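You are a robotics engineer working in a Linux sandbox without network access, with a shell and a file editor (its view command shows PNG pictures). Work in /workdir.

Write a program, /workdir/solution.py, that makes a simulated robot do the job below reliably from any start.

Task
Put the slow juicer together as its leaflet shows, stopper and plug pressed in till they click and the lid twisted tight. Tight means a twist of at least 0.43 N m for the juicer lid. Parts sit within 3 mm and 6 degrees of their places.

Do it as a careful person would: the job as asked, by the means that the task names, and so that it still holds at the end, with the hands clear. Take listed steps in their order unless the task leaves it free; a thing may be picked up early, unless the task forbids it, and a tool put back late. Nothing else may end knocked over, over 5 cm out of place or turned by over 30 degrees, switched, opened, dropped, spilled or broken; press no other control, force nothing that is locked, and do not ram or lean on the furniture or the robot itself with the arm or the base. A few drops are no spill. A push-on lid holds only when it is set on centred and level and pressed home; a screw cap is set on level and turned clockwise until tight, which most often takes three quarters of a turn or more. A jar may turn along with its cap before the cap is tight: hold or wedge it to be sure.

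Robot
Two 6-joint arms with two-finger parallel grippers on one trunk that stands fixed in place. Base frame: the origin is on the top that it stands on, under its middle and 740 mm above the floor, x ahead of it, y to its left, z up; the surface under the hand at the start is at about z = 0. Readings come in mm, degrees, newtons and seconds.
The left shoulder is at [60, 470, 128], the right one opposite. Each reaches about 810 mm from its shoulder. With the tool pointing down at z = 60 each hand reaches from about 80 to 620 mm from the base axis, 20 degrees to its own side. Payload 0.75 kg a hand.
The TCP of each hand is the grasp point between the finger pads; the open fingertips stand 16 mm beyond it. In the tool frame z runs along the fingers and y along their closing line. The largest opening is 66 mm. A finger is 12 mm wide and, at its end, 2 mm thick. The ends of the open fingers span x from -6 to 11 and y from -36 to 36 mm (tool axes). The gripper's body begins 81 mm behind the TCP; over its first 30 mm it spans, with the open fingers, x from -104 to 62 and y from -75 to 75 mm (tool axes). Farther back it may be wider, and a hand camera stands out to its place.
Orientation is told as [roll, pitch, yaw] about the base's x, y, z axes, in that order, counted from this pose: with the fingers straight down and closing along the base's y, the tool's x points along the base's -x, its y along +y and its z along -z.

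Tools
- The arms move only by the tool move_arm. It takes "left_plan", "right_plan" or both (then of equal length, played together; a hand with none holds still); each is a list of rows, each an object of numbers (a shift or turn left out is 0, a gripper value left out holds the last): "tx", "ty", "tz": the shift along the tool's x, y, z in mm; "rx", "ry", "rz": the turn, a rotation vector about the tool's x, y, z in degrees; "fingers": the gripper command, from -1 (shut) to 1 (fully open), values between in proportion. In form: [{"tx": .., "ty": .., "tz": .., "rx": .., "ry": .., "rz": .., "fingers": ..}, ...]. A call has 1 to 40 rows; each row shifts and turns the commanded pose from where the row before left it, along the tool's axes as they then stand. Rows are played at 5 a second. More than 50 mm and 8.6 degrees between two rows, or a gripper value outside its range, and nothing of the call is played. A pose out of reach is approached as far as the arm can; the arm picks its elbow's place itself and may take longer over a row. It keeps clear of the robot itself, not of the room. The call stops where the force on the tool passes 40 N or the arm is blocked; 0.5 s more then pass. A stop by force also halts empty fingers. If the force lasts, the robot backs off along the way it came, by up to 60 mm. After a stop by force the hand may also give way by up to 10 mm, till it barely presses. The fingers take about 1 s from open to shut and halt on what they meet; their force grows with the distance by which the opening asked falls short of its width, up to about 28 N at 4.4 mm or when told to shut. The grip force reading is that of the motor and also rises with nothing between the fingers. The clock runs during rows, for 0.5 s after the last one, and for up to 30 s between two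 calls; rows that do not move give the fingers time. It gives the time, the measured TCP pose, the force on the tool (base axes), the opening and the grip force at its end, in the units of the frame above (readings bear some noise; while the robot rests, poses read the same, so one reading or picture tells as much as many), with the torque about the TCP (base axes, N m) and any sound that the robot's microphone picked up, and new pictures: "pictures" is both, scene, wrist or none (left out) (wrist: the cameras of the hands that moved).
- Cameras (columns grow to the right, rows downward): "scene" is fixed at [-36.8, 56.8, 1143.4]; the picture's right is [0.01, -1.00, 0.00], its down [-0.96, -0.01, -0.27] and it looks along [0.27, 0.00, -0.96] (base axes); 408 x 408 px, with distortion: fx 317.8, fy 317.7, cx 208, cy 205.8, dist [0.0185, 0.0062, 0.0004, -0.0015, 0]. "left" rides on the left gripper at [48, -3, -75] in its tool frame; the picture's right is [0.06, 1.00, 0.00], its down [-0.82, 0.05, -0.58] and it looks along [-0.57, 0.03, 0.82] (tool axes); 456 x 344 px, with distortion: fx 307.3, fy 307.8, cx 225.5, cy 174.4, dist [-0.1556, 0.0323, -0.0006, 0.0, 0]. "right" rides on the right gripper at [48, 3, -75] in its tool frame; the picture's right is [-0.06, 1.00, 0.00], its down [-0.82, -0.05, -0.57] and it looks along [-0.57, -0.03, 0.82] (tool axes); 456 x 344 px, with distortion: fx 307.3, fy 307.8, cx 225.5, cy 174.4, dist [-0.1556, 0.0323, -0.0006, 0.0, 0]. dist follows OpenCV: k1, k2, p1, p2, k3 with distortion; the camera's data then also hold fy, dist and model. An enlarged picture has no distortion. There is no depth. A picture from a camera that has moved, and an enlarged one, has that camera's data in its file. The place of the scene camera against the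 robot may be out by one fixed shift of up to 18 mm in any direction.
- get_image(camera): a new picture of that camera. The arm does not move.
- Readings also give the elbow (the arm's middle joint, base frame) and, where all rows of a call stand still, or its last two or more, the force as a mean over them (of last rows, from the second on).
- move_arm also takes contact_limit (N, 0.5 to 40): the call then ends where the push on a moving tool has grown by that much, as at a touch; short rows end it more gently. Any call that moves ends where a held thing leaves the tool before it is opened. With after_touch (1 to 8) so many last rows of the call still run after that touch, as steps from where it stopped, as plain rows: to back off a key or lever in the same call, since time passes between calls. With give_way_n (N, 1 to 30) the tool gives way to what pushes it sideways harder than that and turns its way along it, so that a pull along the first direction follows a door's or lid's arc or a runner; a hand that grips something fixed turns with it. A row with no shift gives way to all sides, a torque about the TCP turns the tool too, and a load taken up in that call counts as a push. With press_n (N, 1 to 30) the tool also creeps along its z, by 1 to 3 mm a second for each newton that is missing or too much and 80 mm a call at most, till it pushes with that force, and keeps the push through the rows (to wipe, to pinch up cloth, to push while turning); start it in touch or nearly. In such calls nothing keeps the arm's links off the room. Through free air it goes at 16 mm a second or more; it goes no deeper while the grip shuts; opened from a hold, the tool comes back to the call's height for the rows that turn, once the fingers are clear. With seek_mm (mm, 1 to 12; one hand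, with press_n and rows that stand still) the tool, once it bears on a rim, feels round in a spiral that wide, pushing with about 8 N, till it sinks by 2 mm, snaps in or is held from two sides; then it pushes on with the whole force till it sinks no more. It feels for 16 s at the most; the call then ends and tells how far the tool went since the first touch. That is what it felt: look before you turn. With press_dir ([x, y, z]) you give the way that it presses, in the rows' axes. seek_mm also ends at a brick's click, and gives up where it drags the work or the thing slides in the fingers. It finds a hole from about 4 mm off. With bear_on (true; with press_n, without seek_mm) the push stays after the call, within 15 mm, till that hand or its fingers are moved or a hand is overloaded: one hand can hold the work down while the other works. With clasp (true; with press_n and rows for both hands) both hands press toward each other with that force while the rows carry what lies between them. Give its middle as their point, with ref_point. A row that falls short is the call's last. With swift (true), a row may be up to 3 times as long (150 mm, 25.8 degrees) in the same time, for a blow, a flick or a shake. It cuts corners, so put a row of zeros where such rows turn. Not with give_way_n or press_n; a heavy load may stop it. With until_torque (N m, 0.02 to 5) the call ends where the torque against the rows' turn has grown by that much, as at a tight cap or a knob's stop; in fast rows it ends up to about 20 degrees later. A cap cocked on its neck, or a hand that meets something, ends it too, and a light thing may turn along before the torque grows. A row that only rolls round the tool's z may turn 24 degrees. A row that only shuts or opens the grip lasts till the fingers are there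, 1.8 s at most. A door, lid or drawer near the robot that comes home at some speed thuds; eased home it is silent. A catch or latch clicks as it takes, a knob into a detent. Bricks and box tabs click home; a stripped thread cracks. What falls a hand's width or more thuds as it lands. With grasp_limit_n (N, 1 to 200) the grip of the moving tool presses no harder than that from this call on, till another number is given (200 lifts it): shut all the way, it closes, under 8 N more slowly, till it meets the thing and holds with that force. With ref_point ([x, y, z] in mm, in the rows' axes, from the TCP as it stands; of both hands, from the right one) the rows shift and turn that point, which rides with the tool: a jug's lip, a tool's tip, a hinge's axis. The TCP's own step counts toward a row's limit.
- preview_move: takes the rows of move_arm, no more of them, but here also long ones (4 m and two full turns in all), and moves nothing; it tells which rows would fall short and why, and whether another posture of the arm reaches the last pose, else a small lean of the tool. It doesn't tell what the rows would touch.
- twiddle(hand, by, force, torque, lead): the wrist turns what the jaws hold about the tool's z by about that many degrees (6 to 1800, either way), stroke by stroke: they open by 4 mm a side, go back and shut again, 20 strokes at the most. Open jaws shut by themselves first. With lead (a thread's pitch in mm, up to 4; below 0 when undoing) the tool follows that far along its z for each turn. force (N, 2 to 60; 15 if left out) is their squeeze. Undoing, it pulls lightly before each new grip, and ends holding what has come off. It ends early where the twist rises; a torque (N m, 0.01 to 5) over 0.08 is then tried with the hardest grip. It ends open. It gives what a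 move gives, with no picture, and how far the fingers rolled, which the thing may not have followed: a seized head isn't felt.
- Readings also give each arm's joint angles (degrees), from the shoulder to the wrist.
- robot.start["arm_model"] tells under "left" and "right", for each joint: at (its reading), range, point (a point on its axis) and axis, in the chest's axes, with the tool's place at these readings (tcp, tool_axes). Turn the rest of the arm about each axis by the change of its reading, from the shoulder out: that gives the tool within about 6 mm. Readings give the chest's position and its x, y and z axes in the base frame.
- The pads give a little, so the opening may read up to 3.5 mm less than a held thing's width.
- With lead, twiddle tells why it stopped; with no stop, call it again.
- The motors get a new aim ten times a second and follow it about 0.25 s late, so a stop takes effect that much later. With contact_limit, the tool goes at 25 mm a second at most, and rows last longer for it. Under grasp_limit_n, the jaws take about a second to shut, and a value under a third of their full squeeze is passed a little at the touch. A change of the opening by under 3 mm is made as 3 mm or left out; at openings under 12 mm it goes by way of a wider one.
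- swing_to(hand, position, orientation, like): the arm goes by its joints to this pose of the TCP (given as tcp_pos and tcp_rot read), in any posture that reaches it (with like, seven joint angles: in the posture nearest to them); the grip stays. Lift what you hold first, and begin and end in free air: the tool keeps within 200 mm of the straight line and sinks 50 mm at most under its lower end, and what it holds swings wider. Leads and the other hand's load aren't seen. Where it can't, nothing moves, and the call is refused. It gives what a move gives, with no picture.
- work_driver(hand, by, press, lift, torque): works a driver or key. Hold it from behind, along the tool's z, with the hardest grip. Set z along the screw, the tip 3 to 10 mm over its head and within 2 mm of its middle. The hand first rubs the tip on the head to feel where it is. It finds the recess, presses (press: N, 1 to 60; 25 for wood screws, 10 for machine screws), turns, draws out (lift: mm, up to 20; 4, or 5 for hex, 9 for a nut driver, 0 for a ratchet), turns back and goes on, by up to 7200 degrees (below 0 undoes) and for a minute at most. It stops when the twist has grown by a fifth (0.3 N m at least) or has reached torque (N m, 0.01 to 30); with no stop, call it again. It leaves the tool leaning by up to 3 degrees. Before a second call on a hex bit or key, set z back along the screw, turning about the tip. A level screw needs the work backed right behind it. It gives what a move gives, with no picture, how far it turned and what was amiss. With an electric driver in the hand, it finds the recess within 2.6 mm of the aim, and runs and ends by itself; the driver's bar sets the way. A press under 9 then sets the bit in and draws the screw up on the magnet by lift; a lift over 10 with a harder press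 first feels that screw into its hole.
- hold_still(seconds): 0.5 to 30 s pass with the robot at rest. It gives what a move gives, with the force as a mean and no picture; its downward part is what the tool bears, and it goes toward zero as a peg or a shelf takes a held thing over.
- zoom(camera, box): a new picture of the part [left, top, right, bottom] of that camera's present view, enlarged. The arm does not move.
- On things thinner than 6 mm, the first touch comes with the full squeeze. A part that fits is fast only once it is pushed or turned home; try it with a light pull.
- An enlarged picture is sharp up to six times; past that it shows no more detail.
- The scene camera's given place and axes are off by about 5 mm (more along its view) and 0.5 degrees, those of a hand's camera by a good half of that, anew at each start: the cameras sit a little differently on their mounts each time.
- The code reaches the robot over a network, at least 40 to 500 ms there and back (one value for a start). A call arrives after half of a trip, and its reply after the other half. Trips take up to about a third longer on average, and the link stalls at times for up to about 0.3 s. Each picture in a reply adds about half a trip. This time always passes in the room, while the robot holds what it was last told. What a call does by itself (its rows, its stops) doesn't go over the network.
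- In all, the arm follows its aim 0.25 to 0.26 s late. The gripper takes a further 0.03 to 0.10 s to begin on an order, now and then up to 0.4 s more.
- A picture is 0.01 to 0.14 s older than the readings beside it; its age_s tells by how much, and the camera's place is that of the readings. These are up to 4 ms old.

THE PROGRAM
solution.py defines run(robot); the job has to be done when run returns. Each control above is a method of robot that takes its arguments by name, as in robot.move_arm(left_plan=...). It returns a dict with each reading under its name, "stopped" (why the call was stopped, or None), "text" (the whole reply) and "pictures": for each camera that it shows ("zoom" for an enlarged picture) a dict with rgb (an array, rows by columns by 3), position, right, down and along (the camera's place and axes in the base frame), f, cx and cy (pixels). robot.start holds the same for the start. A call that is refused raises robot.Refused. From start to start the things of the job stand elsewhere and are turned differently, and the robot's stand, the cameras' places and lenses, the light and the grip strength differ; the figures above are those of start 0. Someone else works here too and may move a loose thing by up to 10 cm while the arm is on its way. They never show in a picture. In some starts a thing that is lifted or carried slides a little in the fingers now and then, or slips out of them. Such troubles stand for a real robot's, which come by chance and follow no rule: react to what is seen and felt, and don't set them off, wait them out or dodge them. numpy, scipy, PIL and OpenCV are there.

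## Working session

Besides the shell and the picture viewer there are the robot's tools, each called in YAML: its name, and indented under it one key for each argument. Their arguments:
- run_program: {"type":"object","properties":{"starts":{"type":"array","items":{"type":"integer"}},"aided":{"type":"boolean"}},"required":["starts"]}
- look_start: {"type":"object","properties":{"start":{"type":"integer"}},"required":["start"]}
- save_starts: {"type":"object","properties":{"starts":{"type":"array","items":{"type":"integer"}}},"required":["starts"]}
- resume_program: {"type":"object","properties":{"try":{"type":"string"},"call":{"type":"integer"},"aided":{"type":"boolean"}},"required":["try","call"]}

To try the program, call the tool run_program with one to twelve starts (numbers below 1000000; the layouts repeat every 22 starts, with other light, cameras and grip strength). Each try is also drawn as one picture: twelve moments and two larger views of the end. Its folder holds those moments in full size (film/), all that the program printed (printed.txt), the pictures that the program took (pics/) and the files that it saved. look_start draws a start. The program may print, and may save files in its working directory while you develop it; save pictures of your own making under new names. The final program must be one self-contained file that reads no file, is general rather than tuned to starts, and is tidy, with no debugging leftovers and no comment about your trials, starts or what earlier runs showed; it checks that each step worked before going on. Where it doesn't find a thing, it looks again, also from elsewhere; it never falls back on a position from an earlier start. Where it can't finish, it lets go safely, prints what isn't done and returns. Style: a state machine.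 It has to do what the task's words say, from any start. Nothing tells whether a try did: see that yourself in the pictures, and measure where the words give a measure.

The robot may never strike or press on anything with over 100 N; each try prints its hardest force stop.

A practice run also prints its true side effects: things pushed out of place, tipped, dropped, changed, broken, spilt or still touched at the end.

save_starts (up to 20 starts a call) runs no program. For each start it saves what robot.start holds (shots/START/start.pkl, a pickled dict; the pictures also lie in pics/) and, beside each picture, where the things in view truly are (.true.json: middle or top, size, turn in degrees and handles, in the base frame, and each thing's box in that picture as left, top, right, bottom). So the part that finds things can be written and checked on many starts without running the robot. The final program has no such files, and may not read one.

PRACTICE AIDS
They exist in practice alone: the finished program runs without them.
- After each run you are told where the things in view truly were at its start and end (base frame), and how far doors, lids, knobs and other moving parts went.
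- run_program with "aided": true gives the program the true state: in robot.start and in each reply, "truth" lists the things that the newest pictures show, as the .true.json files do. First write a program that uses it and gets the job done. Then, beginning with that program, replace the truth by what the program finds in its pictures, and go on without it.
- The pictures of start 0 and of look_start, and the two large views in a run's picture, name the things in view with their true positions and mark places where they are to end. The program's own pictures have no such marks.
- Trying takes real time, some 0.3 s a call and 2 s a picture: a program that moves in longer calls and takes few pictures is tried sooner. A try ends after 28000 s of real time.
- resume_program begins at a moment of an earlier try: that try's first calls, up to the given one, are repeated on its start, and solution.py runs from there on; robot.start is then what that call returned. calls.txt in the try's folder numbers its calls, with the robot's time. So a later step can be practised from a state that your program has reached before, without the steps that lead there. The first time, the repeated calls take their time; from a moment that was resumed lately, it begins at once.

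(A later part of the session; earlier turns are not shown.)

```bash
cd /workdir && cat src/h_job.py
```

```text
# ---------------------------------------------------------------- the job

CALIBRATION_VIEWS = ((0, 0, 0, 260), (70, 15, 0, 250), (-70, 15, 0, 250), (150, 35, 0, 240), (0, 10, 25, 220),
                     (0, 10, -25, 220), (-150, 45, 10, 240), (100, 30, -20, 200), (-100, 30, 20, 200), (0, -12, 0, 190))
PARKING = (60, 85, 20)          # how far out the idle arms are swung, in the order in which it is tried
TIGHT, TIGHTEST = 0.52, 0.66    # N m on the lid as the wrist reads it, friction allowed for: enough, and the aim
PATIENCE = 9                    # troubles with one part before the job is given up
HOPS = [(radius * math.cos(2.4 * k), radius * math.sin(2.4 * k), (0, 2, -2, 3.5, -3.5)[k % 5])
        for k, radius in enumerate(0.75 * np.sqrt(np.arange(12)))]


class Job:
    """The state machine. Each state is a method that returns the next one; Trouble leads to recover."""

    def __init__(self, robot):
        self.robot = robot
        self.arms = [Arm(robot, "right"), Arm(robot, "left")]
        self.room = Room()
        self.scene_error = np.eye(4)
        self.calibrated = False
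        self.move = None
        self.troubles = 0
        self.fastened = set()

    def run(self):
        state = self.survey
        while state:
            try:
                state = state()
            except (Trouble, self.robot.Refused) as trouble:
                print(f"{state.__name__}: {trouble}")
                self.troubles += 1
                state = self.recover if self.troubles < PATIENCE else self.give_up if self.troubles < PATIENCE + 3 else None
        for part in PARTS:
            if part.name not in self.room.seated:
                print(f"Not done: the {part.name} is not in its place.")

    @property
    def next_part(self):
        return next((part for part in PARTS if part.name not in self.room.seated), None)

    @property
    def missing(self):
        return [part.name for part in PARTS if part.name not in self.room.poses]

    # ---- ways

    def travel(self, arm, pose, opening=None):
        """Takes the hand, with what it holds, through free air to a pose."""
        goal = arm.reach(pose, -2)
        if goal is None:
            raise Trouble(f"the {arm.side} arm does not reach there")
        arm.synchronise()
        points = hand_points(max(arm.opening, opening or 0))
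        if self.move and self.move.holding and self.move.arm is arm:
            points = np.r_[points, apply(inverse(self.move.grasp), self.move.part.shape.points[::5])]
        arm.trim = np.zeros(6)
        arm.follow(self.room.route(arm, goal, points), opening)

    def park(self, but=None, swing=PARKING[0]):
        """Swings the arms out to the sides, where they hide nothing and are out of each other's way."""
        for arm in self.arms:
            pose = arm.shoulder @ spin(2, swing * arm.outward) @ shift(400, 0, 192) @ TOOL_DOWN
            if arm is not but and norm(arm.miss(pose, FINGERTIPS)) > 40:
                self.travel(arm, pose)

    def back_off(self, arm, opening):
        """Stops pushing, opens the fingers and draws them away."""
        arm.synchronise()
        here = arm.tool()
        arm.grip(opening)
        arm.slide(here @ shift(0, 0, -25), 5)
        arm.slide(here @ BACK, 10)

    def over_shaft(self, height):
        """The right arm takes over, upright over the shaft; returns its pose with the fingertips at this height."""
        arm = self.move.arm = self.arms[0]
        self.park(but=arm)
        base = self.room.poses["base"][:3, 3]
        return standing(*base + UP * (height + FINGERTIPS[2]), bearing(base - arm.shoulder[:3, 3])) @ TOOL_DOWN

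    # ---- looks

    def view(self, arms, point, turn, pitch, roll, distance):
        """Takes a hand's camera to about this view of a point; returns its arm, or None if none gets there."""
        arms = sorted(arms, key=lambda arm: norm(point - arm.shoulder[:3, 3]))
        for more, arm in itertools.product((0, 10, 20, 30), arms):
            pose = viewpoint(arm, point, turn, pitch + more, roll, distance)
            joints = arm.reach(pose, 3)
            if joints is not None and self.room.clearance(arm, [joints], hand_points(66)) > 35:
                self.park(but=arm)
                self.travel(arm, pose, 66)
                return arm
        return None

    def locate(self, picture, name, guess, spread):
        """The part's pose near the guess in a picture, or None if its edges and colour don't show there."""
        shape = SHAPES[name]
        found = fit([picture], shape, guess, spread, shift(*guess[:3, 3]), self.room.blockers(name))
        coloured = shape.clear or Finder(picture, self.room).colour(name, found.pose) > 0.12
        return found.pose if coloured and found.support > (0.36 if shape.clear or tilt(guess) > 45 else 0.52) else None

    def check_hold(self):
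        """Finds how the part really sits in the fingers."""
        move, arm, part = self.move, self.move.arm, self.move.part
        picture, tool = arm.look(), arm.tool()
        enough = 0.42 if part.shape.clear else 0.55
        for spread in ((1, 1, 2, 2.5, 2.5, 3.5), (5, 2, 6, 7, 12, 8), (5, 2, 6, 7, 30, 8)):
            squashes = [tool @ np.diag([1, share, 1, 1]) @ inverse(move.grasp) for share in part.squashes]
            found, guess = max(((fit([picture], part.shape, guess, spread, tool @ shift(0, 0, 12)), guess)
                                for guess in squashes), key=lambda pair: pair[0].merit)
            if found.support > enough or arm.empty or tilt(move.source) > 45:
                break
        if found.support >= (enough if arm.empty else enough - 0.1):
            move.grasp = move.grasp @ inverse(tool) @ guess @ np.linalg.inv(found.pose) @ tool
        elif move.to_seat or arm.empty:
            raise Trouble(f"the {part.name} doesn't show in the fingers")
        return picture

    def off_seat(self, part):
        """How far the part is beside and above its seat, and how much it is tilted."""
        off = inverse(self.room.seat(part)) @ self.room.poses[part.name]
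        return norm(off[:2, 3]), off[2, 3], tilt(off)

    # ---- states: finding

    def survey(self):
        """The scene camera finds the base and the loose parts; where one is missing, the arms step aside."""
        room = self.room
        for swing in np.roll(PARKING, -self.troubles):
            self.park(swing=swing)
            shot = overhead(self.robot)
            picture = Picture(shot, self.scene_error @ camera_pose(shot))
            picture.hidden[shot["rgb"].max(2) == 0] = 1
            for corners in bodies(self.arms[0]) + bodies(self.arms[1]):
                picture.hide(corners)
            finder = Finder(picture, room)
            if "base" not in room.poses and not self.find_base(finder):
                continue
            picture.hide(apply(room.leaflet, SHEET))
            self.follow_base(picture)
            for name, pose in list(room.poses.items()):
                if name not in ("base", *room.seated) and finder.in_view(name, pose):
                    score, room.poses[name] = finder.confirm(name, pose)
                    if score < Finder.SURE:
                        del room.poses[name]
            finder.find(self.missing, table_points(*TABLE, 4), toppled=self.calibrated)
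            if all(map(self.near_juicer, self.missing)):
                break
        if "base" not in room.poses:
            raise Trouble("the scene camera doesn't find the base")
        return self.choose if self.calibrated else self.calibrate

    def near_juicer(self, name):
        """Whether a part was last seen so near the juicer that this, not an arm, may hide it."""
        room = self.room
        return name in room.last_seen and norm((room.last_seen[name] - room.poses["base"][:3, 3])[:2]) < 180

    def find_base(self, finder):
        """Finds the base, whose size also tells the scene camera's height, and the leaflet behind it."""
        score, pose = finder.candidates("base", [np.eye(4)], table_points((150, -350), (600, 250), 4))[0]
        if score < 0.55:
            return False
        pose = pose @ spin(2, 180 * (pose[1, 0] > 0))
        pose = fit([finder.picture], SHAPES["base"], pose, (5, 5, 12, 0, 0, 1)).pose
        self.scene_error = shift(0, 0, -pose[2, 3])
        finder.picture.pose = self.scene_error @ finder.picture.pose
        self.room.poses["base"] = self.scene_error @ pose
        leaflet = finder.leaflet()
        if leaflet is not None:
            self.room.leaflet = leaflet
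        return True

    def follow_base(self, picture):
        """If the base has been moved, notes where it and the parts on it are now."""
        room, base = self.room, self.room.poses["base"]
        found = fit([picture], SHAPES["base"], base, (40, 40, 0, 0, 0, 6), blockers=room.blockers("base"))
        way = unscrew(inverse(base) @ found.pose)
        if found.support > 0.55 and (norm(way[:2]) > 2 or abs(way[5]) > 1.2):
            print("survey: the base has been moved")
            room.shift(found.pose @ inverse(base), ("base", *room.seated))
            self.calibrated = self.move is not None

    def calibrate(self):
        """Each hand's camera sees the base from several sides, which tells the errors of its arm."""
        room, base_shape = self.room, SHAPES["base"]
        for arm, spread in zip(self.arms, ((15, 15, 1), (0.1, 0.1, 0.02))):
            start, sightings = room.poses["base"], []
            for view in CALIBRATION_VIEWS:
                base = room.poses["base"]
                if not self.view([arm], apply(base, (0, 0, 90)), *view):
                    continue
                picture, blockers = arm.look(), room.blockers("base")
                doubt = np.array([18, 18, 8, 2.5, 2.5, 3]) * (1 if len(sightings) < 3 else 0.4)
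                found = fit([picture], base_shape, base, doubt, base @ shift(0, 0, 100), blockers, 5)
                found = fit([picture], base_shape, found.pose, (3, 3, 3, 1, 1, 1), blockers=blockers)
                if found.support > 0.55:
                    sightings.append(sighting(arm.joints, picture, found))
                    change = adjust(arm, start, spread, sightings) @ inverse(base)
                    room.shift(change, list(room.poses))
                    room.leaflet, self.scene_error = change @ room.leaflet, change @ self.scene_error
            if len(sightings) < 5:
                raise Trouble(f"the {arm.side} hand's camera doesn't find the base")
        self.calibrated = True
        return self.survey

    def search(self):
        """The hands' cameras look for a part that the scene camera doesn't find: at its seat, then all round."""
        room, part = self.room, self.next_part
        seat, base = room.seat(part), room.poses["base"]
        for turn in (0, 90):
            arm = self.view(self.arms, seat[:3, 3] + part.shape.height / 2 * UP, turn, 0, 0, 210)
            picture = arm and arm.look()
            for height in (0, part.drop + part.entry / 2, part.drop + part.entry) if arm else ():
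                pose = self.locate(picture, part.name, shift(0, 0, height) @ seat, (6, 6, 7, 9, 9, 3))
                if pose is not None:
                    room.poses[part.name] = pose
                    return self.choose
        for x, y in ((0, 0), (-150, -130), (150, -130), (-150, 130), (150, 130), (330, 0), (-330, 0), (330, 200)):
            arm = self.view(self.arms, apply(base, (x, y, 0)), 0, 0, 0, 400)
            if arm:
                Finder(arm.look(), room).find([part.name], room.resting_spots(), toppled=True)
            if part.name in room.poses:
                return self.choose
        raise Trouble(f"the {part.name} is nowhere to be seen")

    def inspect(self):
        """A hand's camera looks from three sides at a part that has strayed, to see how it rests."""
        room, part, finders = self.room, self.next_part, []
        middle = apply(room.poses[part.name], (0, 0, part.shape.height / 2))
        for turn in (-110, 0, 110):
            arm = self.view(self.arms, middle, turn, 0, 0, 230)
            if arm:
                finders.append(Finder(arm.look(), room))
        room.strayed.discard(part.name)
        if not finders:
            return self.choose
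        room.lose(part.name)
        spots = room.resting_spots()
        score, pose = best_rest(finders, part.name, spots[norm((spots - middle)[:, :2]) < 50])
        if score < Finder.SURE - 0.06:
            raise Trouble(f"the {part.name} is not where it seemed to be")
        room.in_vain.pop()
        room.poses[part.name], room.last_seen[part.name] = pose, pose[:3, 3]
        return self.choose

    # ---- states: carrying

    def choose(self):
        part = self.next_part
        if part is None:
            self.park()
            return None
        if part.name not in self.room.poses:
            return self.search
        if part.name in self.room.strayed:
            return self.inspect
        move = plan(self.room, self.arms, part)
        if move is None:
            self.room.lose(part.name)
            raise Trouble(f"no arm can take the {part.name}")
        self.move = move
        move.touch_up = part.name in STANDING_FREE and "drum" in self.room.seated and self.off_seat(part)[0] < 10
        return self.approach

    def approach(self):
        """Takes the hand near the part and has a close look at it."""
        move, arm, part = self.move, self.move.arm, self.move.part
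        self.park(but=arm)
        self.travel(arm, move.source @ move.grasp @ BACK, part.opening)
        move.source = self.room.poses[part.name] = self.look_at_source()
        return self.judge() or self.grasp

    def look_at_source(self):
        """Where the hand's camera now sees the part that is to be taken."""
        move, part = self.move, self.move.part
        toppled = tilt(move.source) > 45
        on_table = move.source[2, 3] < 5 and not toppled
        spread = (7, 7, 1.5, 0.5, 0.5, 3 * part.shape.keyed) if on_table else (3, 3, 2, 3, 3, 2 + 6 * toppled)
        pose = self.locate(move.arm.look(), part.name, move.source, spread)
        if pose is None:
            self.room.lose(part.name)
            raise Trouble(f"the {part.name} is not where it was")
        self.room.last_seen[part.name] = pose[:3, 3]
        return levelled(pose) if on_table else pose

    def grasp(self):
        move, arm, part = self.move, self.move.arm, self.move.part
        pose = move.source @ move.grasp
        clear = apply(move.source, part.shape.points)[:, 2].max() - apply(pose, FINGERTIPS)[2] + 5
        before = pose
        if part.offset and tilt(move.source) > 45:
            before = shift(*move.source[:3, 2] * (part.shape.height - part.tips + 6)) @ pose
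        arm.slide(shift(0, 0, clear + 14) @ before)
        arm.line_up(before, FINGERTIPS, clear, 1.5)
        if norm((self.look_at_source() - move.source)[:2, 3]) > 4:
            raise Trouble(f"the {part.name} has moved")
        if arm.sink(before, FINGERTIPS, 5) > 4:
            raise Trouble(f"the fingers meet something above the {part.name}")
        if before is not pose:
            arm.correct(pose)
        arm.settle(pose, FINGERTIPS, 1.2)
        arm.grip(0, part.squeeze)
        move.grasp, move.holding = inverse(move.source) @ arm.tool(), True
        del self.room.poses[part.name]
        arm.rise(10 if move.touch_up else 30)
        return self.carry

    def carry(self):
        move, arm, part = self.move, self.move.arm, self.move.part
        self.check_hold()
        if not move.touch_up:
            cost, move.target = best_turn(self.room, arm, part, move.target, move.grasp, move.entry + 22)
            if cost == np.inf:
                return self.put_aside
            if move.to_seat and part.name in BUNGS:
                self.find_socket()
            else:
                self.travel(arm, move.tool(move.entry + 22))
                self.check_hold()
        arm.sounds = ""
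        return self.lower

    def find_socket(self):
        """The drum has some play on the base, so the camera looks past the held bung to see where its socket is."""
        room, move, arm, part = self.room, self.move, self.move.arm, self.move.part
        pose = move.tool()
        pose[:3, 3] = apply(room.poses["drum"], (part.x, 0, Drum.SOCKET)) - pose[:3, :3] @ (10, 0, 76)
        self.travel(arm, pose)
        picture = self.check_hold()
        picture.hide(apply(room.poses["drum"] @ shift(-1.1 * part.x), box_points((-38, -25, 0), (38, 25, 45))))
        found = fit([picture], SHAPES["spouts"], room.poses["drum"], (1.2, 1.2, 0.2, 0.1, 0.1, 1.2),
                    blockers=room.blockers("drum") + [(part.shape, arm.tool() @ inverse(move.grasp))])
        if found.support > 0.4 and found.seen > 0.15:
            room.poses["drum"] = found.pose
        move.target[:2, 3] = room.seat(part)[:2, 3]
        arm.slide(move.tool(move.entry + 38))
        arm.slide(move.tool(move.entry + 18))

    def lower(self):
        """Lowers the part gently; where it comes to rest on an edge, lifts it and tries a little to the side."""
        move, arm, part = self.move, self.move.arm, self.move.part
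        height = move.entry
        for x, y, turn in HOPS[:None if move.to_seat and not move.touch_up else 1]:
            place = shift(x, y) @ move.target @ spin(2, turn * part.shape.keyed)
            on_shaft = part.name == "auger" and move.to_seat
            height = arm.come_down(place @ move.grasp, move.foot, height + 3, 0.4, near=18 if on_shaft else 3)
            if on_shaft and 3 < height < 18:
                height = self.turn_in()
            if height < (6 if part.name in PUSH_FITS else 3) or not move.to_seat or move.touch_up:
                return self.release
            arm.rise(16)
            self.check_hold()
        move.setbacks += 1
        raise Trouble(f"the {part.name} stays {height:.0f} mm above its place")

    def turn_in(self):
        """Turns the auger to and fro under a light push till its socket takes the six-sided shaft."""
        move, arm = self.move, self.move.arm
        start = move.height()
        for turn in [0] + [6] * 6 + [-6] * 12:
            move.target = move.target @ spin(2, turn)
            arm.bear_down(move.tool(), move.foot, 6)
            if move.height() < start - 4:
                arm.bear_down(move.tool(), move.foot, 0)
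                return arm.sink(move.tool(), move.foot, near=3)
        return move.height()

    def release(self):
        """Lets go; a push fit is first pushed as far as the grip bears."""
        move, arm, part = self.move, self.move.arm, self.move.part
        if move.to_seat and part.name in BUNGS:
            self.press_till(self.clicked, (10, 14))
        if move.to_seat and part.name == "seal":
            arm.grip(0)
            self.press_till(lambda: move.height() < -6, (10, 13))
        if part.name == "sieve":
            arm.grip(0, 5)      # the foam would spring out of a hard grip
        move.holding, self.room.last_seen[part.name] = False, move.target[:3, 3]
        self.room.poses[part.name] = shift(0, 0, -part.drop * move.to_seat) @ move.target
        self.back_off(arm, part.opening)
        if part.name in BUNGS and self.clicked():
            self.fastened.add(part.name)
        return self.verify if move.to_seat else self.choose

    def put_aside(self):
        """Sets a part that is held badly down on a free spot of the table."""
        move, arm, part = self.move, self.move.arm, self.move.part
        for spot in free_spots(self.room, part, move.source[:3, 3]):
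            cost, move.target = best_turn(self.room, arm, part, spot, move.grasp, 45)
            if cost < 15:
                break
        else:
            raise Trouble(f"there is no room to set the {part.name} down")
        move.to_seat = False
        self.travel(arm, move.tool(45))
        arm.come_down(move.tool(), move.foot, 27, 2.0)
        move.holding, self.room.last_seen[part.name] = False, move.target[:3, 3]
        self.back_off(arm, part.opening)
        raise Trouble(f"the {part.name} has to be taken anew")

    # ---- states: fastening

    def clicked(self):
        return "snap" in self.move.arm.sounds

    def press_till(self, home, forces):
        """Presses harder and harder till a test says that the part is home; returns the test's last word."""
        for force in forces:
            if home():
                break
            self.move.arm.press(force)
        return home()

    def click(self):
        """Presses a bung that hasn't clicked yet home with the shut fingertips."""
        arm, part = self.move.arm, self.move.part
        pose = arm.tool()
        corner = FINGERTIPS + (np.clip(-60 * pose[2, 0], -5, 5), 0, 0)
        top = np.r_[self.room.poses[part.name][:2, 3], self.room.seat(part)[2, 3] + part.shape.height]
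        pose = shift(*top - apply(pose, corner) - 2 * UP) @ pose
        arm.slide(shift(0, 0, 26) @ pose, opening=0)
        arm.come_down(pose, corner, 11, 0.8)
        self.press_till(self.clicked, (10, 14, 18, 22, 26, 30, 30))
        self.back_off(arm, 0)
        if not self.clicked():
            raise Trouble(f"the {part.name} doesn't click")
        self.fastened.add(part.name)
        return self.verify

    def push_seal(self):
        """The fingertips straddle the shaft, one over the seal's higher side, and push the seal down to the floor."""
        part, seal = self.move.part, self.room.poses["seal"]
        pose = self.over_shaft(part.z + part.shape.height - 2)
        turn = (bearing(seal[:, 2]) - bearing(pose[:, 1]) + 90) % 180 - 90
        pose = pose @ spin(2, -turn * (tilt(seal) > 2.5)) @ shift(-FINGERTIPS[0])
        arm, forces = self.move.arm, (12, 16, 20, 23, 26, 28, 30, 30, 30, 30)
        self.travel(arm, shift(0, 0, 45) @ pose, 18.5)
        arm.come_down(shift(0, 0, 16) @ pose, FINGERTIPS, 11, 0.5)
        self.press_till(lambda: arm.miss(pose, FINGERTIPS)[2] > -18, forces)
        arm.synchronise()
        arm.grip(15)
        arm.settle(pose, FINGERTIPS)
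        arm.sink(pose, FINGERTIPS)
        home = self.press_till(lambda: arm.miss(pose, FINGERTIPS)[2] > -4.5, forces)
        arm.press(25)
        self.back_off(arm, 30)
        if not home:
            raise Trouble("the seal doesn't go down the shaft")
        self.room.poses["seal"] = self.room.seat(part)
        self.fastened.add("seal")
        return self.verify

    def tighten(self):
        """Takes the lid by its chute and turns it clockwise, stroke by stroke, till the wrist reads that it is tight."""
        pose = self.over_shaft(self.move.part.z + 52)
        arm, axis, most = self.move.arm, (0, 0, FINGERTIPS[2]), 0.0
        beside_chute = pose @ shift(55, 0, -55)
        self.travel(arm, beside_chute, 66)
        arm.slide(shift(0, 0, 16) @ pose, 8)
        arm.come_down(pose, axis, 5, 1.0)
        straight = arm.aim[5]
        for stroke in range(5):
            arm.roll(-150 - arm.aim[5])
            arm.settle(pose, axis)
            arm.grip(0)
            turned, slipped, torque, peak = 0, 0, 0.0, 0.0
            while peak < TIGHTEST and slipped < 4 and turned < 290:
                step = 3 if max(most, peak) > 0.25 else 12
                turned, torque = turned + step, arm.roll(step)
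                slipped, peak = (slipped + 1) * (peak > max(torque, 0.25)), max(peak, torque)
            most = max(most, peak)
            arm.roll(-2 * torque)
            arm.grip(66)
            if most >= max(TIGHT, TIGHTEST - 0.05 * stroke):
                break
        arm.roll(straight - arm.aim[5])
        arm.slide(beside_chute, 8)
        if most < TIGHT:
            raise Trouble(f"the lid takes only {most:.2f} N m")
        self.fastened.add("lid")
        return self.verify

    # ---- states: checking

    def judge(self):
        """The state that follows for a part seen at its seat; None if it has to be taken and put in anew."""
        part = self.move.part
        beside, above, slant = self.off_seat(part)
        fasten = {"stopper": self.click, "plug": self.click, "lid": self.tighten}.get(part.name)
        if part.name == "seal" and beside < 4 and above < part.drop + 7 and slant < 40:
            level = slant < 4.5 + self.troubles
            return self.accept if part.name in self.fastened and above < 4 and level else self.push_seal
        if part.name in self.fastened:
            return self.accept if beside < 5 and abs(above) < 5 else None
        if fasten:
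            return fasten if beside < 3.5 and -4 < above < part.drop + 5 and slant < 8 - 4 * (part.name == "lid") else None
        play = 3.5 if part.name not in STANDING_FREE else 3.0 if self.move.touch_up else 2.0 + 0.4 * self.troubles
        return self.accept if beside < play and abs(above) < 4.5 and slant < 4 else None

    def verify(self):
        """Looks at the part that the hand has just let go."""
        room, part = self.room, self.move.part
        loose = part.drop if part.name == "seal" and part.name not in self.fastened else 0
        guess = shift(0, 0, loose / 2) @ room.poses.pop(part.name)
        slant = 5 if part.name == "seal" else 2
        spread = (2, 2, 2.5 + loose / 3, slant, slant, 1.5 * part.shape.keyed)
        pose = self.locate(self.move.arm.look(), part.name, guess, spread)
        if pose is None:
            raise Trouble(f"the {part.name} doesn't show in its place")
        room.poses[part.name] = pose
        state = self.judge()
        if state:
            self.troubles += part.name in self.fastened and state != self.accept
            return state
        self.fastened.discard(part.name)
        complaint = "the {} is {:.1f} mm beside and {:.1f} mm above its place, tilted by {:.0f} degrees"
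        if self.troubles:
            raise Trouble(complaint.format(part.name, *self.off_seat(part)))
        print("verify:", complaint.format(part.name, *self.off_seat(part)))
        self.troubles += 1
        return self.choose

    def accept(self):
        """Counts the part as seated. The sieve is light, so it is looked at again after the presses beside it."""
        room, part = self.room, self.move.part
        seat = room.seat(part)
        if part.name in STANDING_FREE:
            seat[:2, 3] = room.poses[part.name][:2, 3]
        room.poses[part.name] = seat
        room.seated.add(part.name)
        room.seated -= {"plug": {"sieve"}, "pusher": {"sieve", "pulp cup"}}.get(part.name, set())
        self.troubles = 0
        return self.choose

    # ---- states: when something has gone wrong

    def recover(self):
        """Goes on with a part that is still in the fingers; else clears the hand and looks at everything again."""
        move = self.move
        for arm in self.arms:
            arm.synchronise()
        if move and move.holding and not move.arm.empty:
            move.setbacks += 1
            if not move.touch_up:
                over_seat = norm(move.arm.miss(move.tool(), move.foot)[:2]) < 15
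                move.arm.rise(float(np.clip((move.entry + 22 - move.height()) * over_seat, 10, 90)))
                return self.carry if move.setbacks < 3 else self.put_aside
            return self.release
        if move and move.holding:
            self.room.last_seen[move.part.name], move.holding = apply(move.arm.tool(), move.foot), False
        if move:
            if self.room.clearance(move.arm, [move.arm.joints], hand_points(66)) < 25 or move.arm.opening < 10:
                move.arm.grip(max(move.part.opening, move.arm.opening))
                move.arm.rise(40)
        return self.survey

    def give_up(self):
        """Sets down what is held and clears the hands."""
        for arm in self.arms:
            arm.synchronise()
        if self.move and self.move.holding and not self.move.arm.empty:
            return self.put_aside
        self.park()
        return None


def run(robot):
    Job(robot).run()
```

```bash
cd /workdir && cat src/a_maths.py src/b_shapes.py
```

```text
"""Assembles the slow juicer in the order of its leaflet.

The scene camera finds the parts, the hand cameras calibrate both arms on the
juicer's base, and a state machine then picks, seats and checks one part after
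the other. Lengths are in mm and angles in degrees; a pose is a 4x4 matrix.
"""
import itertools
import math
from dataclasses import dataclass, replace

import cv2
import numpy as np
from scipy.optimize import least_squares
from scipy.spatial.transform import Rotation

# ---------------------------------------------------------------- poses

UP = np.array([0.0, 0.0, 1.0])
TOOL_DOWN = np.diag([-1.0, 1.0, -1.0, 1.0])


def shift(x=0.0, y=0.0, z=0.0):
    pose = np.eye(4)
    pose[:3, 3] = x, y, z
    return pose


def spin(axis, angle):
    """A turn about the x, y or z axis (0, 1 or 2)."""
    c, s = math.cos(math.radians(angle)), math.sin(math.radians(angle))
    i, j = (axis + 1) % 3, (axis + 2) % 3
    pose = np.eye(4)
    pose[i, i], pose[i, j], pose[j, i], pose[j, j] = c, -s, s, c
    return pose


def screw(step):
    """The pose of a shift (first three values) and a rotation vector (last three)."""
    pose = shift(*step[:3])
    pose[:3, :3] = cv2.Rodrigues(np.radians(np.asarray(step[3:], float)))[0]
    return pose


def unscrew(pose):
    return np.r_[pose[:3, 3], Rotation.from_matrix(pose[:3, :3]).as_rotvec(degrees=True)]


def inverse(pose):
    back = np.eye(4)
    back[:3, :3] = pose[:3, :3].T
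    back[:3, 3] = -back[:3, :3] @ pose[:3, 3]
    return back


def apply(pose, points):
    return np.asarray(points, float) @ pose[:3, :3].T + pose[:3, 3]


def norm(vectors):
    return np.linalg.norm(vectors, axis=-1)


def unit(vectors):
    return vectors / (norm(vectors)[..., None] + 1e-12)


def bearing(vector):
    return math.degrees(math.atan2(vector[1], vector[0]))


def tilt(pose):
    return math.degrees(math.acos(min(1.0, max(-1.0, pose[2, 2]))))


def standing(x, y, z=0.0, yaw=0.0):
    return shift(x, y, z) @ spin(2, yaw)


def levelled(pose):
    """The pose after the least turn that makes its z axis upright."""
    axis = np.cross(pose[:3, 2], UP)
    level = screw(np.r_[0, 0, 0, unit(axis) * tilt(pose)]) @ pose
    level[:3, 3] = pose[:3, 3]
    return level


def between(first, last, share):
    pose = first @ screw(np.r_[0, 0, 0, unscrew(inverse(first) @ last)[3:] * share])
    pose[:3, 3] = first[:3, 3] + share * (last[:3, 3] - first[:3, 3])
    return pose


# ---------------------------------------------------------------- shapes

def circle(radius, z, x=0.0, angles=None):
    """Points and tangents of a level circle."""
    if angles is None:
        angles = np.linspace(0, 360, int(np.clip(radius * 3.2, 40, 110)), endpoint=False)
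    c, s = np.cos(np.radians(angles)), np.sin(np.radians(angles))
    return np.c_[x + radius * c, radius * s, z + 0 * c], np.c_[-s, c, 0 * c]


def line(first, last):
    """Points and tangents of a straight edge."""
    first, last = np.array(first, float), np.array(last, float)
    count = max(3, int(norm(last - first) / 3))
    points = first + np.linspace(0.1, 0.9, count)[:, None] * (last - first)
    return points, np.tile(unit(last - first), (count, 1))


class Shape:
    """A turned part: its sections in (radius, height) and the edges that show in a picture."""

    GRID = 0.25

    def __init__(self, sections, rims, curves=(), clear=False, ribs=()):
        self.corners = np.array([*itertools.chain(*sections), *ribs], np.float32)
        self.radius, self.height = self.corners.max(axis=0).tolist()
        self.bound = math.hypot(self.radius, self.height / 2)
        self.clear, self.keyed = clear, bool(curves)
        body = np.zeros((int(self.height / self.GRID) + 5, int(self.radius / self.GRID) + 5), np.uint8)
        for section in sections:
            cv2.fillPoly(body, [np.round(np.array(section) / self.GRID + [0, 2]).astype(np.int32)], 1)
        self.body = cv2.erode(body, np.ones((3, 3))) > 0
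        self.distance = cv2.distanceTransform(1 - np.pad(body, (0, 160)), cv2.DIST_L2, 5) * self.GRID
        edges = [circle(*rim) for rim in rims] + list(curves)
        self.points, self.tangents = (np.concatenate(column) for column in zip(*edges))
        self.skin = self.spread_over_faces(sections)
        self.sides = [(a, b) for section in sections for a, b in zip(section, section[1:]) if b[1] - a[1] > 8]

    def edges(self, eye):
        """Points and tangents of the rims, and of the outline that the sides have for an eye in the part's frame."""
        edges, towards = [(self.points, self.tangents)], math.atan2(eye[1], eye[0])
        for (r0, z0), (r1, z1) in self.sides:
            cosine = (r0 + (r1 - r0) * (eye[2] - z0) / (z1 - z0)) / (math.hypot(*eye[:2]) + 1e-6)
            for angle in towards + np.arccos([cosine] * 2) * (1, -1) if abs(cosine) < 0.9 else ():
                c, s = math.cos(angle), math.sin(angle)
                edges.append(line((r0 * c, r0 * s, z0), (r1 * c, r1 * s, z1)))
        return (np.concatenate(column) for column in zip(*edges))

    def rests(self):
        """The poses in which the part can stay on a table: upright first, then on its side or upside down."""
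        rows, columns = np.nonzero(self.body)
        middle = np.array([0, np.average(rows - 2, weights=columns) * self.GRID])
        hull = cv2.convexHull(np.r_[self.corners, self.corners * np.float32((-1, 1))])[:, 0].astype(float)
        poses = [np.eye(4)]
        for first, last in zip(hull, np.roll(hull, -1, 0)):
            along = unit(last - first)
            outward = np.array([along[1], -along[0]])
            if (not self.keyed and outward[0] >= 0 and outward[1] > -0.99 and norm(last - first) > 6
                    and (middle - first) @ along > -2 and (last - middle) @ along > -2):
                poses.append(shift(0, 0, outward @ first) @ spin(1, 90 + bearing(outward)))
        return poses

    @staticmethod
    def spread_over_faces(sections, count=160):
        """Points spread evenly over the surface, where its colour is read."""
        spots = np.concatenate([np.linspace(a, b, 2 + int(2 * math.dist(a, b)))[1:-1]
                                for section in sections
                                for a, b in zip(section, section[1:] + section[:1])])
        area = np.cumsum(spots[:, 0])
        radius, z = spots[np.searchsorted(area, (np.arange(count) + 0.5) / count * area[-1])].T
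        angle = 2.39996 * np.arange(count)
        return np.c_[radius * np.cos(angle), radius * np.sin(angle), z]

    def look_up(self, table, points):
        rows, columns = table.shape
        row = np.clip(points[..., 2] / self.GRID + 2.5, 0, rows - 1).astype(int)
        radius = np.hypot(points[..., 0], points[..., 1])
        return table[row, np.minimum(radius / self.GRID + 0.5, columns - 1).astype(int)]

    def blocks(self, points):
        """Which of these points, in the part's frame, stop a line of sight."""
        return self.look_up(self.body, points) & (not self.clear)

    def gap(self, points, hollow=False):
        """How far these points are from the part's envelope or, where they may enter it, from its walls."""
        gap = cylinder_gap(points, self.radius, 0, self.height)
        return np.maximum(gap, self.look_up(self.distance, points)) if hollow else gap


def cylinder_gap(points, radius, bottom, top):
    side = np.hypot(points[..., 0], points[..., 1]) - radius
    end = np.maximum(points[..., 2] - top, bottom - points[..., 2])
    return np.hypot(np.maximum(side, 0), np.maximum(end, 0)) + np.minimum(np.maximum(side, end), 0)


def box_gap(points, low, high):
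    out = np.maximum(np.array(low, float) - points, points - np.array(high, float))
    return norm(np.maximum(out, 0)) + np.minimum(out.max(axis=-1), 0)


class Base(Shape):
    """The motor base. Its x axis points to the pulp side."""

    TRAY, DECK, ARCS, SHAFT, RING_X = 12.0, 105.0, 113.7, 138.0, 132.0
    OVAL = np.array([86.5, 66.7])

    def __init__(self):
        arc = np.r_[np.arange(21, 165, 3.0), np.arange(198, 340, 3.0)]
        curves = [circle(r, z, 0, arc) for r in (58.7, 64) for z in (self.DECK - 0.3, self.ARCS)]
        for x in (-self.RING_X, self.RING_X):
            curves += [circle(r, z, x, np.arange(0, 360, 5.0)) for r, z in ((39.1, 16.2), (36.5, 16.2), (36.5, 12.4))]
        points, tangents = circle(1, self.TRAY, 0, np.arange(0, 360, 4.0))
        curves.append((points * [*self.OVAL, 1], unit(tangents * [*self.OVAL, 1])))
        super().__init__([[(58.7, 104), (64, 104), (64, self.ARCS), (58.7, self.ARCS)]], (), curves)
        self.skin = np.concatenate([circle(r, self.DECK + 0.5, 0, np.arange(0, 360, 30.0))[0] for r in (25, 45)])
        self.radius, self.height, self.bound, self.sides = 180.0, self.SHAFT, 195.0, []

    def blocks(self, points):
        z = points[..., 2]
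        motor = (norm(points[..., :2] / (self.OVAL - 0.3)) < 1) & (z < self.DECK - 0.8) & (z > self.TRAY)
        radius = np.hypot(np.abs(points[..., 0]) - self.RING_X, points[..., 1])
        rings = (np.abs(radius - 37.8) < 1.1) & (z < 16) & (z > self.TRAY)
        shaft = (norm(points[..., :2]) < 6) & (z < self.SHAFT) & (z > self.TRAY)
        return motor | rings | shaft | (self.look_up(self.body, points) & (np.abs(points[..., 1]) > 15))

    def gap(self, points, hollow=False):
        core = points.copy()
        core[..., 0] -= np.clip(core[..., 0], -20, 20)
        return np.minimum.reduce([cylinder_gap(core, 67, 0, self.DECK - 3),
                                  np.maximum(cylinder_gap(points, 64, 0, self.ARCS), 58 - norm(points[..., :2])),
                                  cylinder_gap(points, 7, 0, self.SHAFT),
                                  box_gap(points, (-180, -72, 0), (180, 72, 14))])


class Drum(Shape):
    """The clear drum with its two black spouts. Its x axis points to the pulp side."""

    JUICE_X, PULP_X, SOCKET, FLOOR = -78.0, 80.0, 22.5, 5.0

    def __init__(self, rims):
        curves = [circle(r, self.SOCKET, x) for x, radii in ((self.JUICE_X, (7.6, 11.3)), (self.PULP_X, (11.3, 15.0)))
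                  for r in radii]
        self.spouts = (((-118, -11.5, 0), (-58, 11.5, 14)), ((58, -17.2, 0), (118, 17.2, 14)))
        for side, half in ((-1, 11.5), (1, 17.2)):
            for z in (1.5, 12.5):
                curves += [line((side * 92, y, z), (side * 116, y, z)) for y in (-half, half)]
                curves.append(line((side * 118, 2 - half, z), (side * 118, half - 2, z)))
        super().__init__([[(7.5, 0), (58, 0), (58, 50), (54.2, 50), (54.2, 5), (7.5, 5)]], rims, curves, clear=True)
        self.bound = 122.0
        if not rims:
            self.skin = np.array([(side * x, y, 14.2) for side in (-1, 1) for x in range(66, 116, 6) for y in (-7, 0, 7)])

    def blocks(self, points):
        return np.minimum(*(box_gap(points, *spout) for spout in self.spouts)) < -0.6

    def gap(self, points, hollow=False):
        wall = super().gap(points)
        if hollow:
            wall = np.maximum(wall, 54.2 - norm(points[..., :2]))
        return np.minimum.reduce([wall] + [box_gap(points, *spout) for spout in self.spouts])


def bung(head, stem):
    return Shape([[(0, 0), (stem, 0), (stem, 9), (head, 9), (head, 20), (head - 2, 22), (0, 22)]],
                 [(head - 2, 22), (head, 20), (head, 9), (stem, 0)])


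CUP = Shape([[(0, 0), (33, 0), (36, 70), (32.9, 70), (30.3, 3), (0, 3)]],
            [(36, 70), (32.9, 70), (33, 0), (30.3, 3)])
SHAPES = {
    "base": Base(),
    "pulp cup": CUP,
    "juice cup": CUP,
    "sieve": Shape([[(0, 0), (24.8, 0), (31.4, 14), (37, 14), (37, 24), (30.25, 24), (27.25, 21),
                     (27.25, 13.5), (23, 4), (0, 4)]],
                   [(37, 24), (37, 14), (27.25, 21), (27.25, 13.5), (23, 4), (24.8, 0)]),
    "drum": Drum([(58, 50), (54.2, 50), (58, 0), (54.2, 5), (7.5, 5)]),
    "spouts": Drum([]),
    "stopper": bung(10, 6.8),
    "plug": bung(14, 10.8),
    "seal": Shape([[(6.5, 0), (12, 0), (12, 7.5), (10.5, 9), (6.5, 9)]],
                  [(6.5, 9), (12, 7.5), (12, 0), (6.5, 0)]),
    "cage": Shape([[(43, 0), (52.5, 0), (52.5, 8), (43, 8)], [(43, 45.5), (47.5, 45.5), (47.5, 55), (43, 55)]],
                  [(47.5, 55), (43, 55), (47.5, 45.5), (43, 45.5), (52.5, 8), (43, 8), (52.5, 0), (43, 0)]),
    "strainer": Shape([[(12.6, 0), (28.8, 0), (28.8, 5), (27.6, 5), (38.5, 55), (41.5, 55), (41.5, 65), (37, 65),
                        (37, 55), (26, 5), (12.6, 5)]],
                      [(41.5, 65), (37, 65), (41.5, 55), (37, 55), (28.8, 0), (12.6, 5)]),
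    "auger": Shape([[(0, 0), (19, 0), (24, 46), (6.75, 56), (6.75, 69), (0, 69)]],
                   [(6.75, 68), (6.75, 56), (24, 46), (19, 0), (6, 0)], ribs=[(29.7, 46)]),
    "lid": Shape([[(58.7, 0), (63.5, 0), (63.5, 10), (62.5, 10), (62.5, 36), (21.7, 36), (21.7, 91.5), (18, 91.5),
                   (18, 31.5), (54, 31.5), (54, 10), (58.7, 10)]],
                 [(62.6, 36), (62.6, 10), (63.4, 0), (21.7, 91.2), (18, 91.2), (21.7, 36), (18, 36)], clear=True),
    "hopper": Shape([[(22.5, 0), (26, 0), (26, 12), (48, 24), (48, 35), (43.5, 35), (43.5, 25), (17.7, 15),
                      (17.7, 12), (22.5, 12)]],
                    [(48, 35), (43.5, 35), (48, 24), (43.5, 25), (17.7, 15)]),
    "pusher": Shape([[(0, 0), (16.8, 0), (16.8, 46), (22, 46), (22, 50), (12, 50), (12.3, 77), (10, 80), (0, 80)]],
                    [(10, 80), (12.3, 77), (22, 50), (12, 50), (16.8, 0)]),
}
# Logarithms of red over green, of blue over green, and of the lightness over the table's.
COLOURS = {
    "base": (0.04, -0.04, 0.70), "pulp cup": (0.04, -0.02, -0.44), "juice cup": (-0.44, -0.89, -0.49),
    "sieve": (0.03, -0.04, 0.39), "drum": (0.08, -0.09, 0.02), "stopper": (1.15, -0.12, -0.37),
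    "plug": (0.21, -1.18, 0.09), "seal": (0.62, -0.78, -0.26), "cage": (-0.76, -0.09, -0.20),
    "strainer": (0.08, -0.07, -1.02), "auger": (0.48, -0.42, -0.47), "lid": (0.01, -0.06, 0.11),
    "hopper": (0.06, -0.07, 0.56), "pusher": (0.24, -0.11, -0.76), "leaflet": (0.08, -0.08, 0.35),
    "spouts": (0.01, 0.05, -0.75),
}


class Fingers:
    """Both fingers in the tool frame, a little enlarged, as they hide things from the hand's camera."""

    height, bound = 0.0, 95.0

    def __init__(self, opening):
        self.half = opening / 2

    def blocks(self, points):
        depth = 16 - points[..., 2]
        out = np.abs(points[..., 1]) - self.half
        thick = np.interp(depth, (0, 16, 31, 43, 56), (1.5, 8, 17, 22, 26))
        wide = np.interp(depth, (0, 45, 58), (6, 20, 28))
        return ((depth > -2) & (depth < 75) & (out > 0.1 * depth - 2.5) & (out < thick + 3)
                & (np.abs(points[..., 0] - 2.5) < wide + 2))
```

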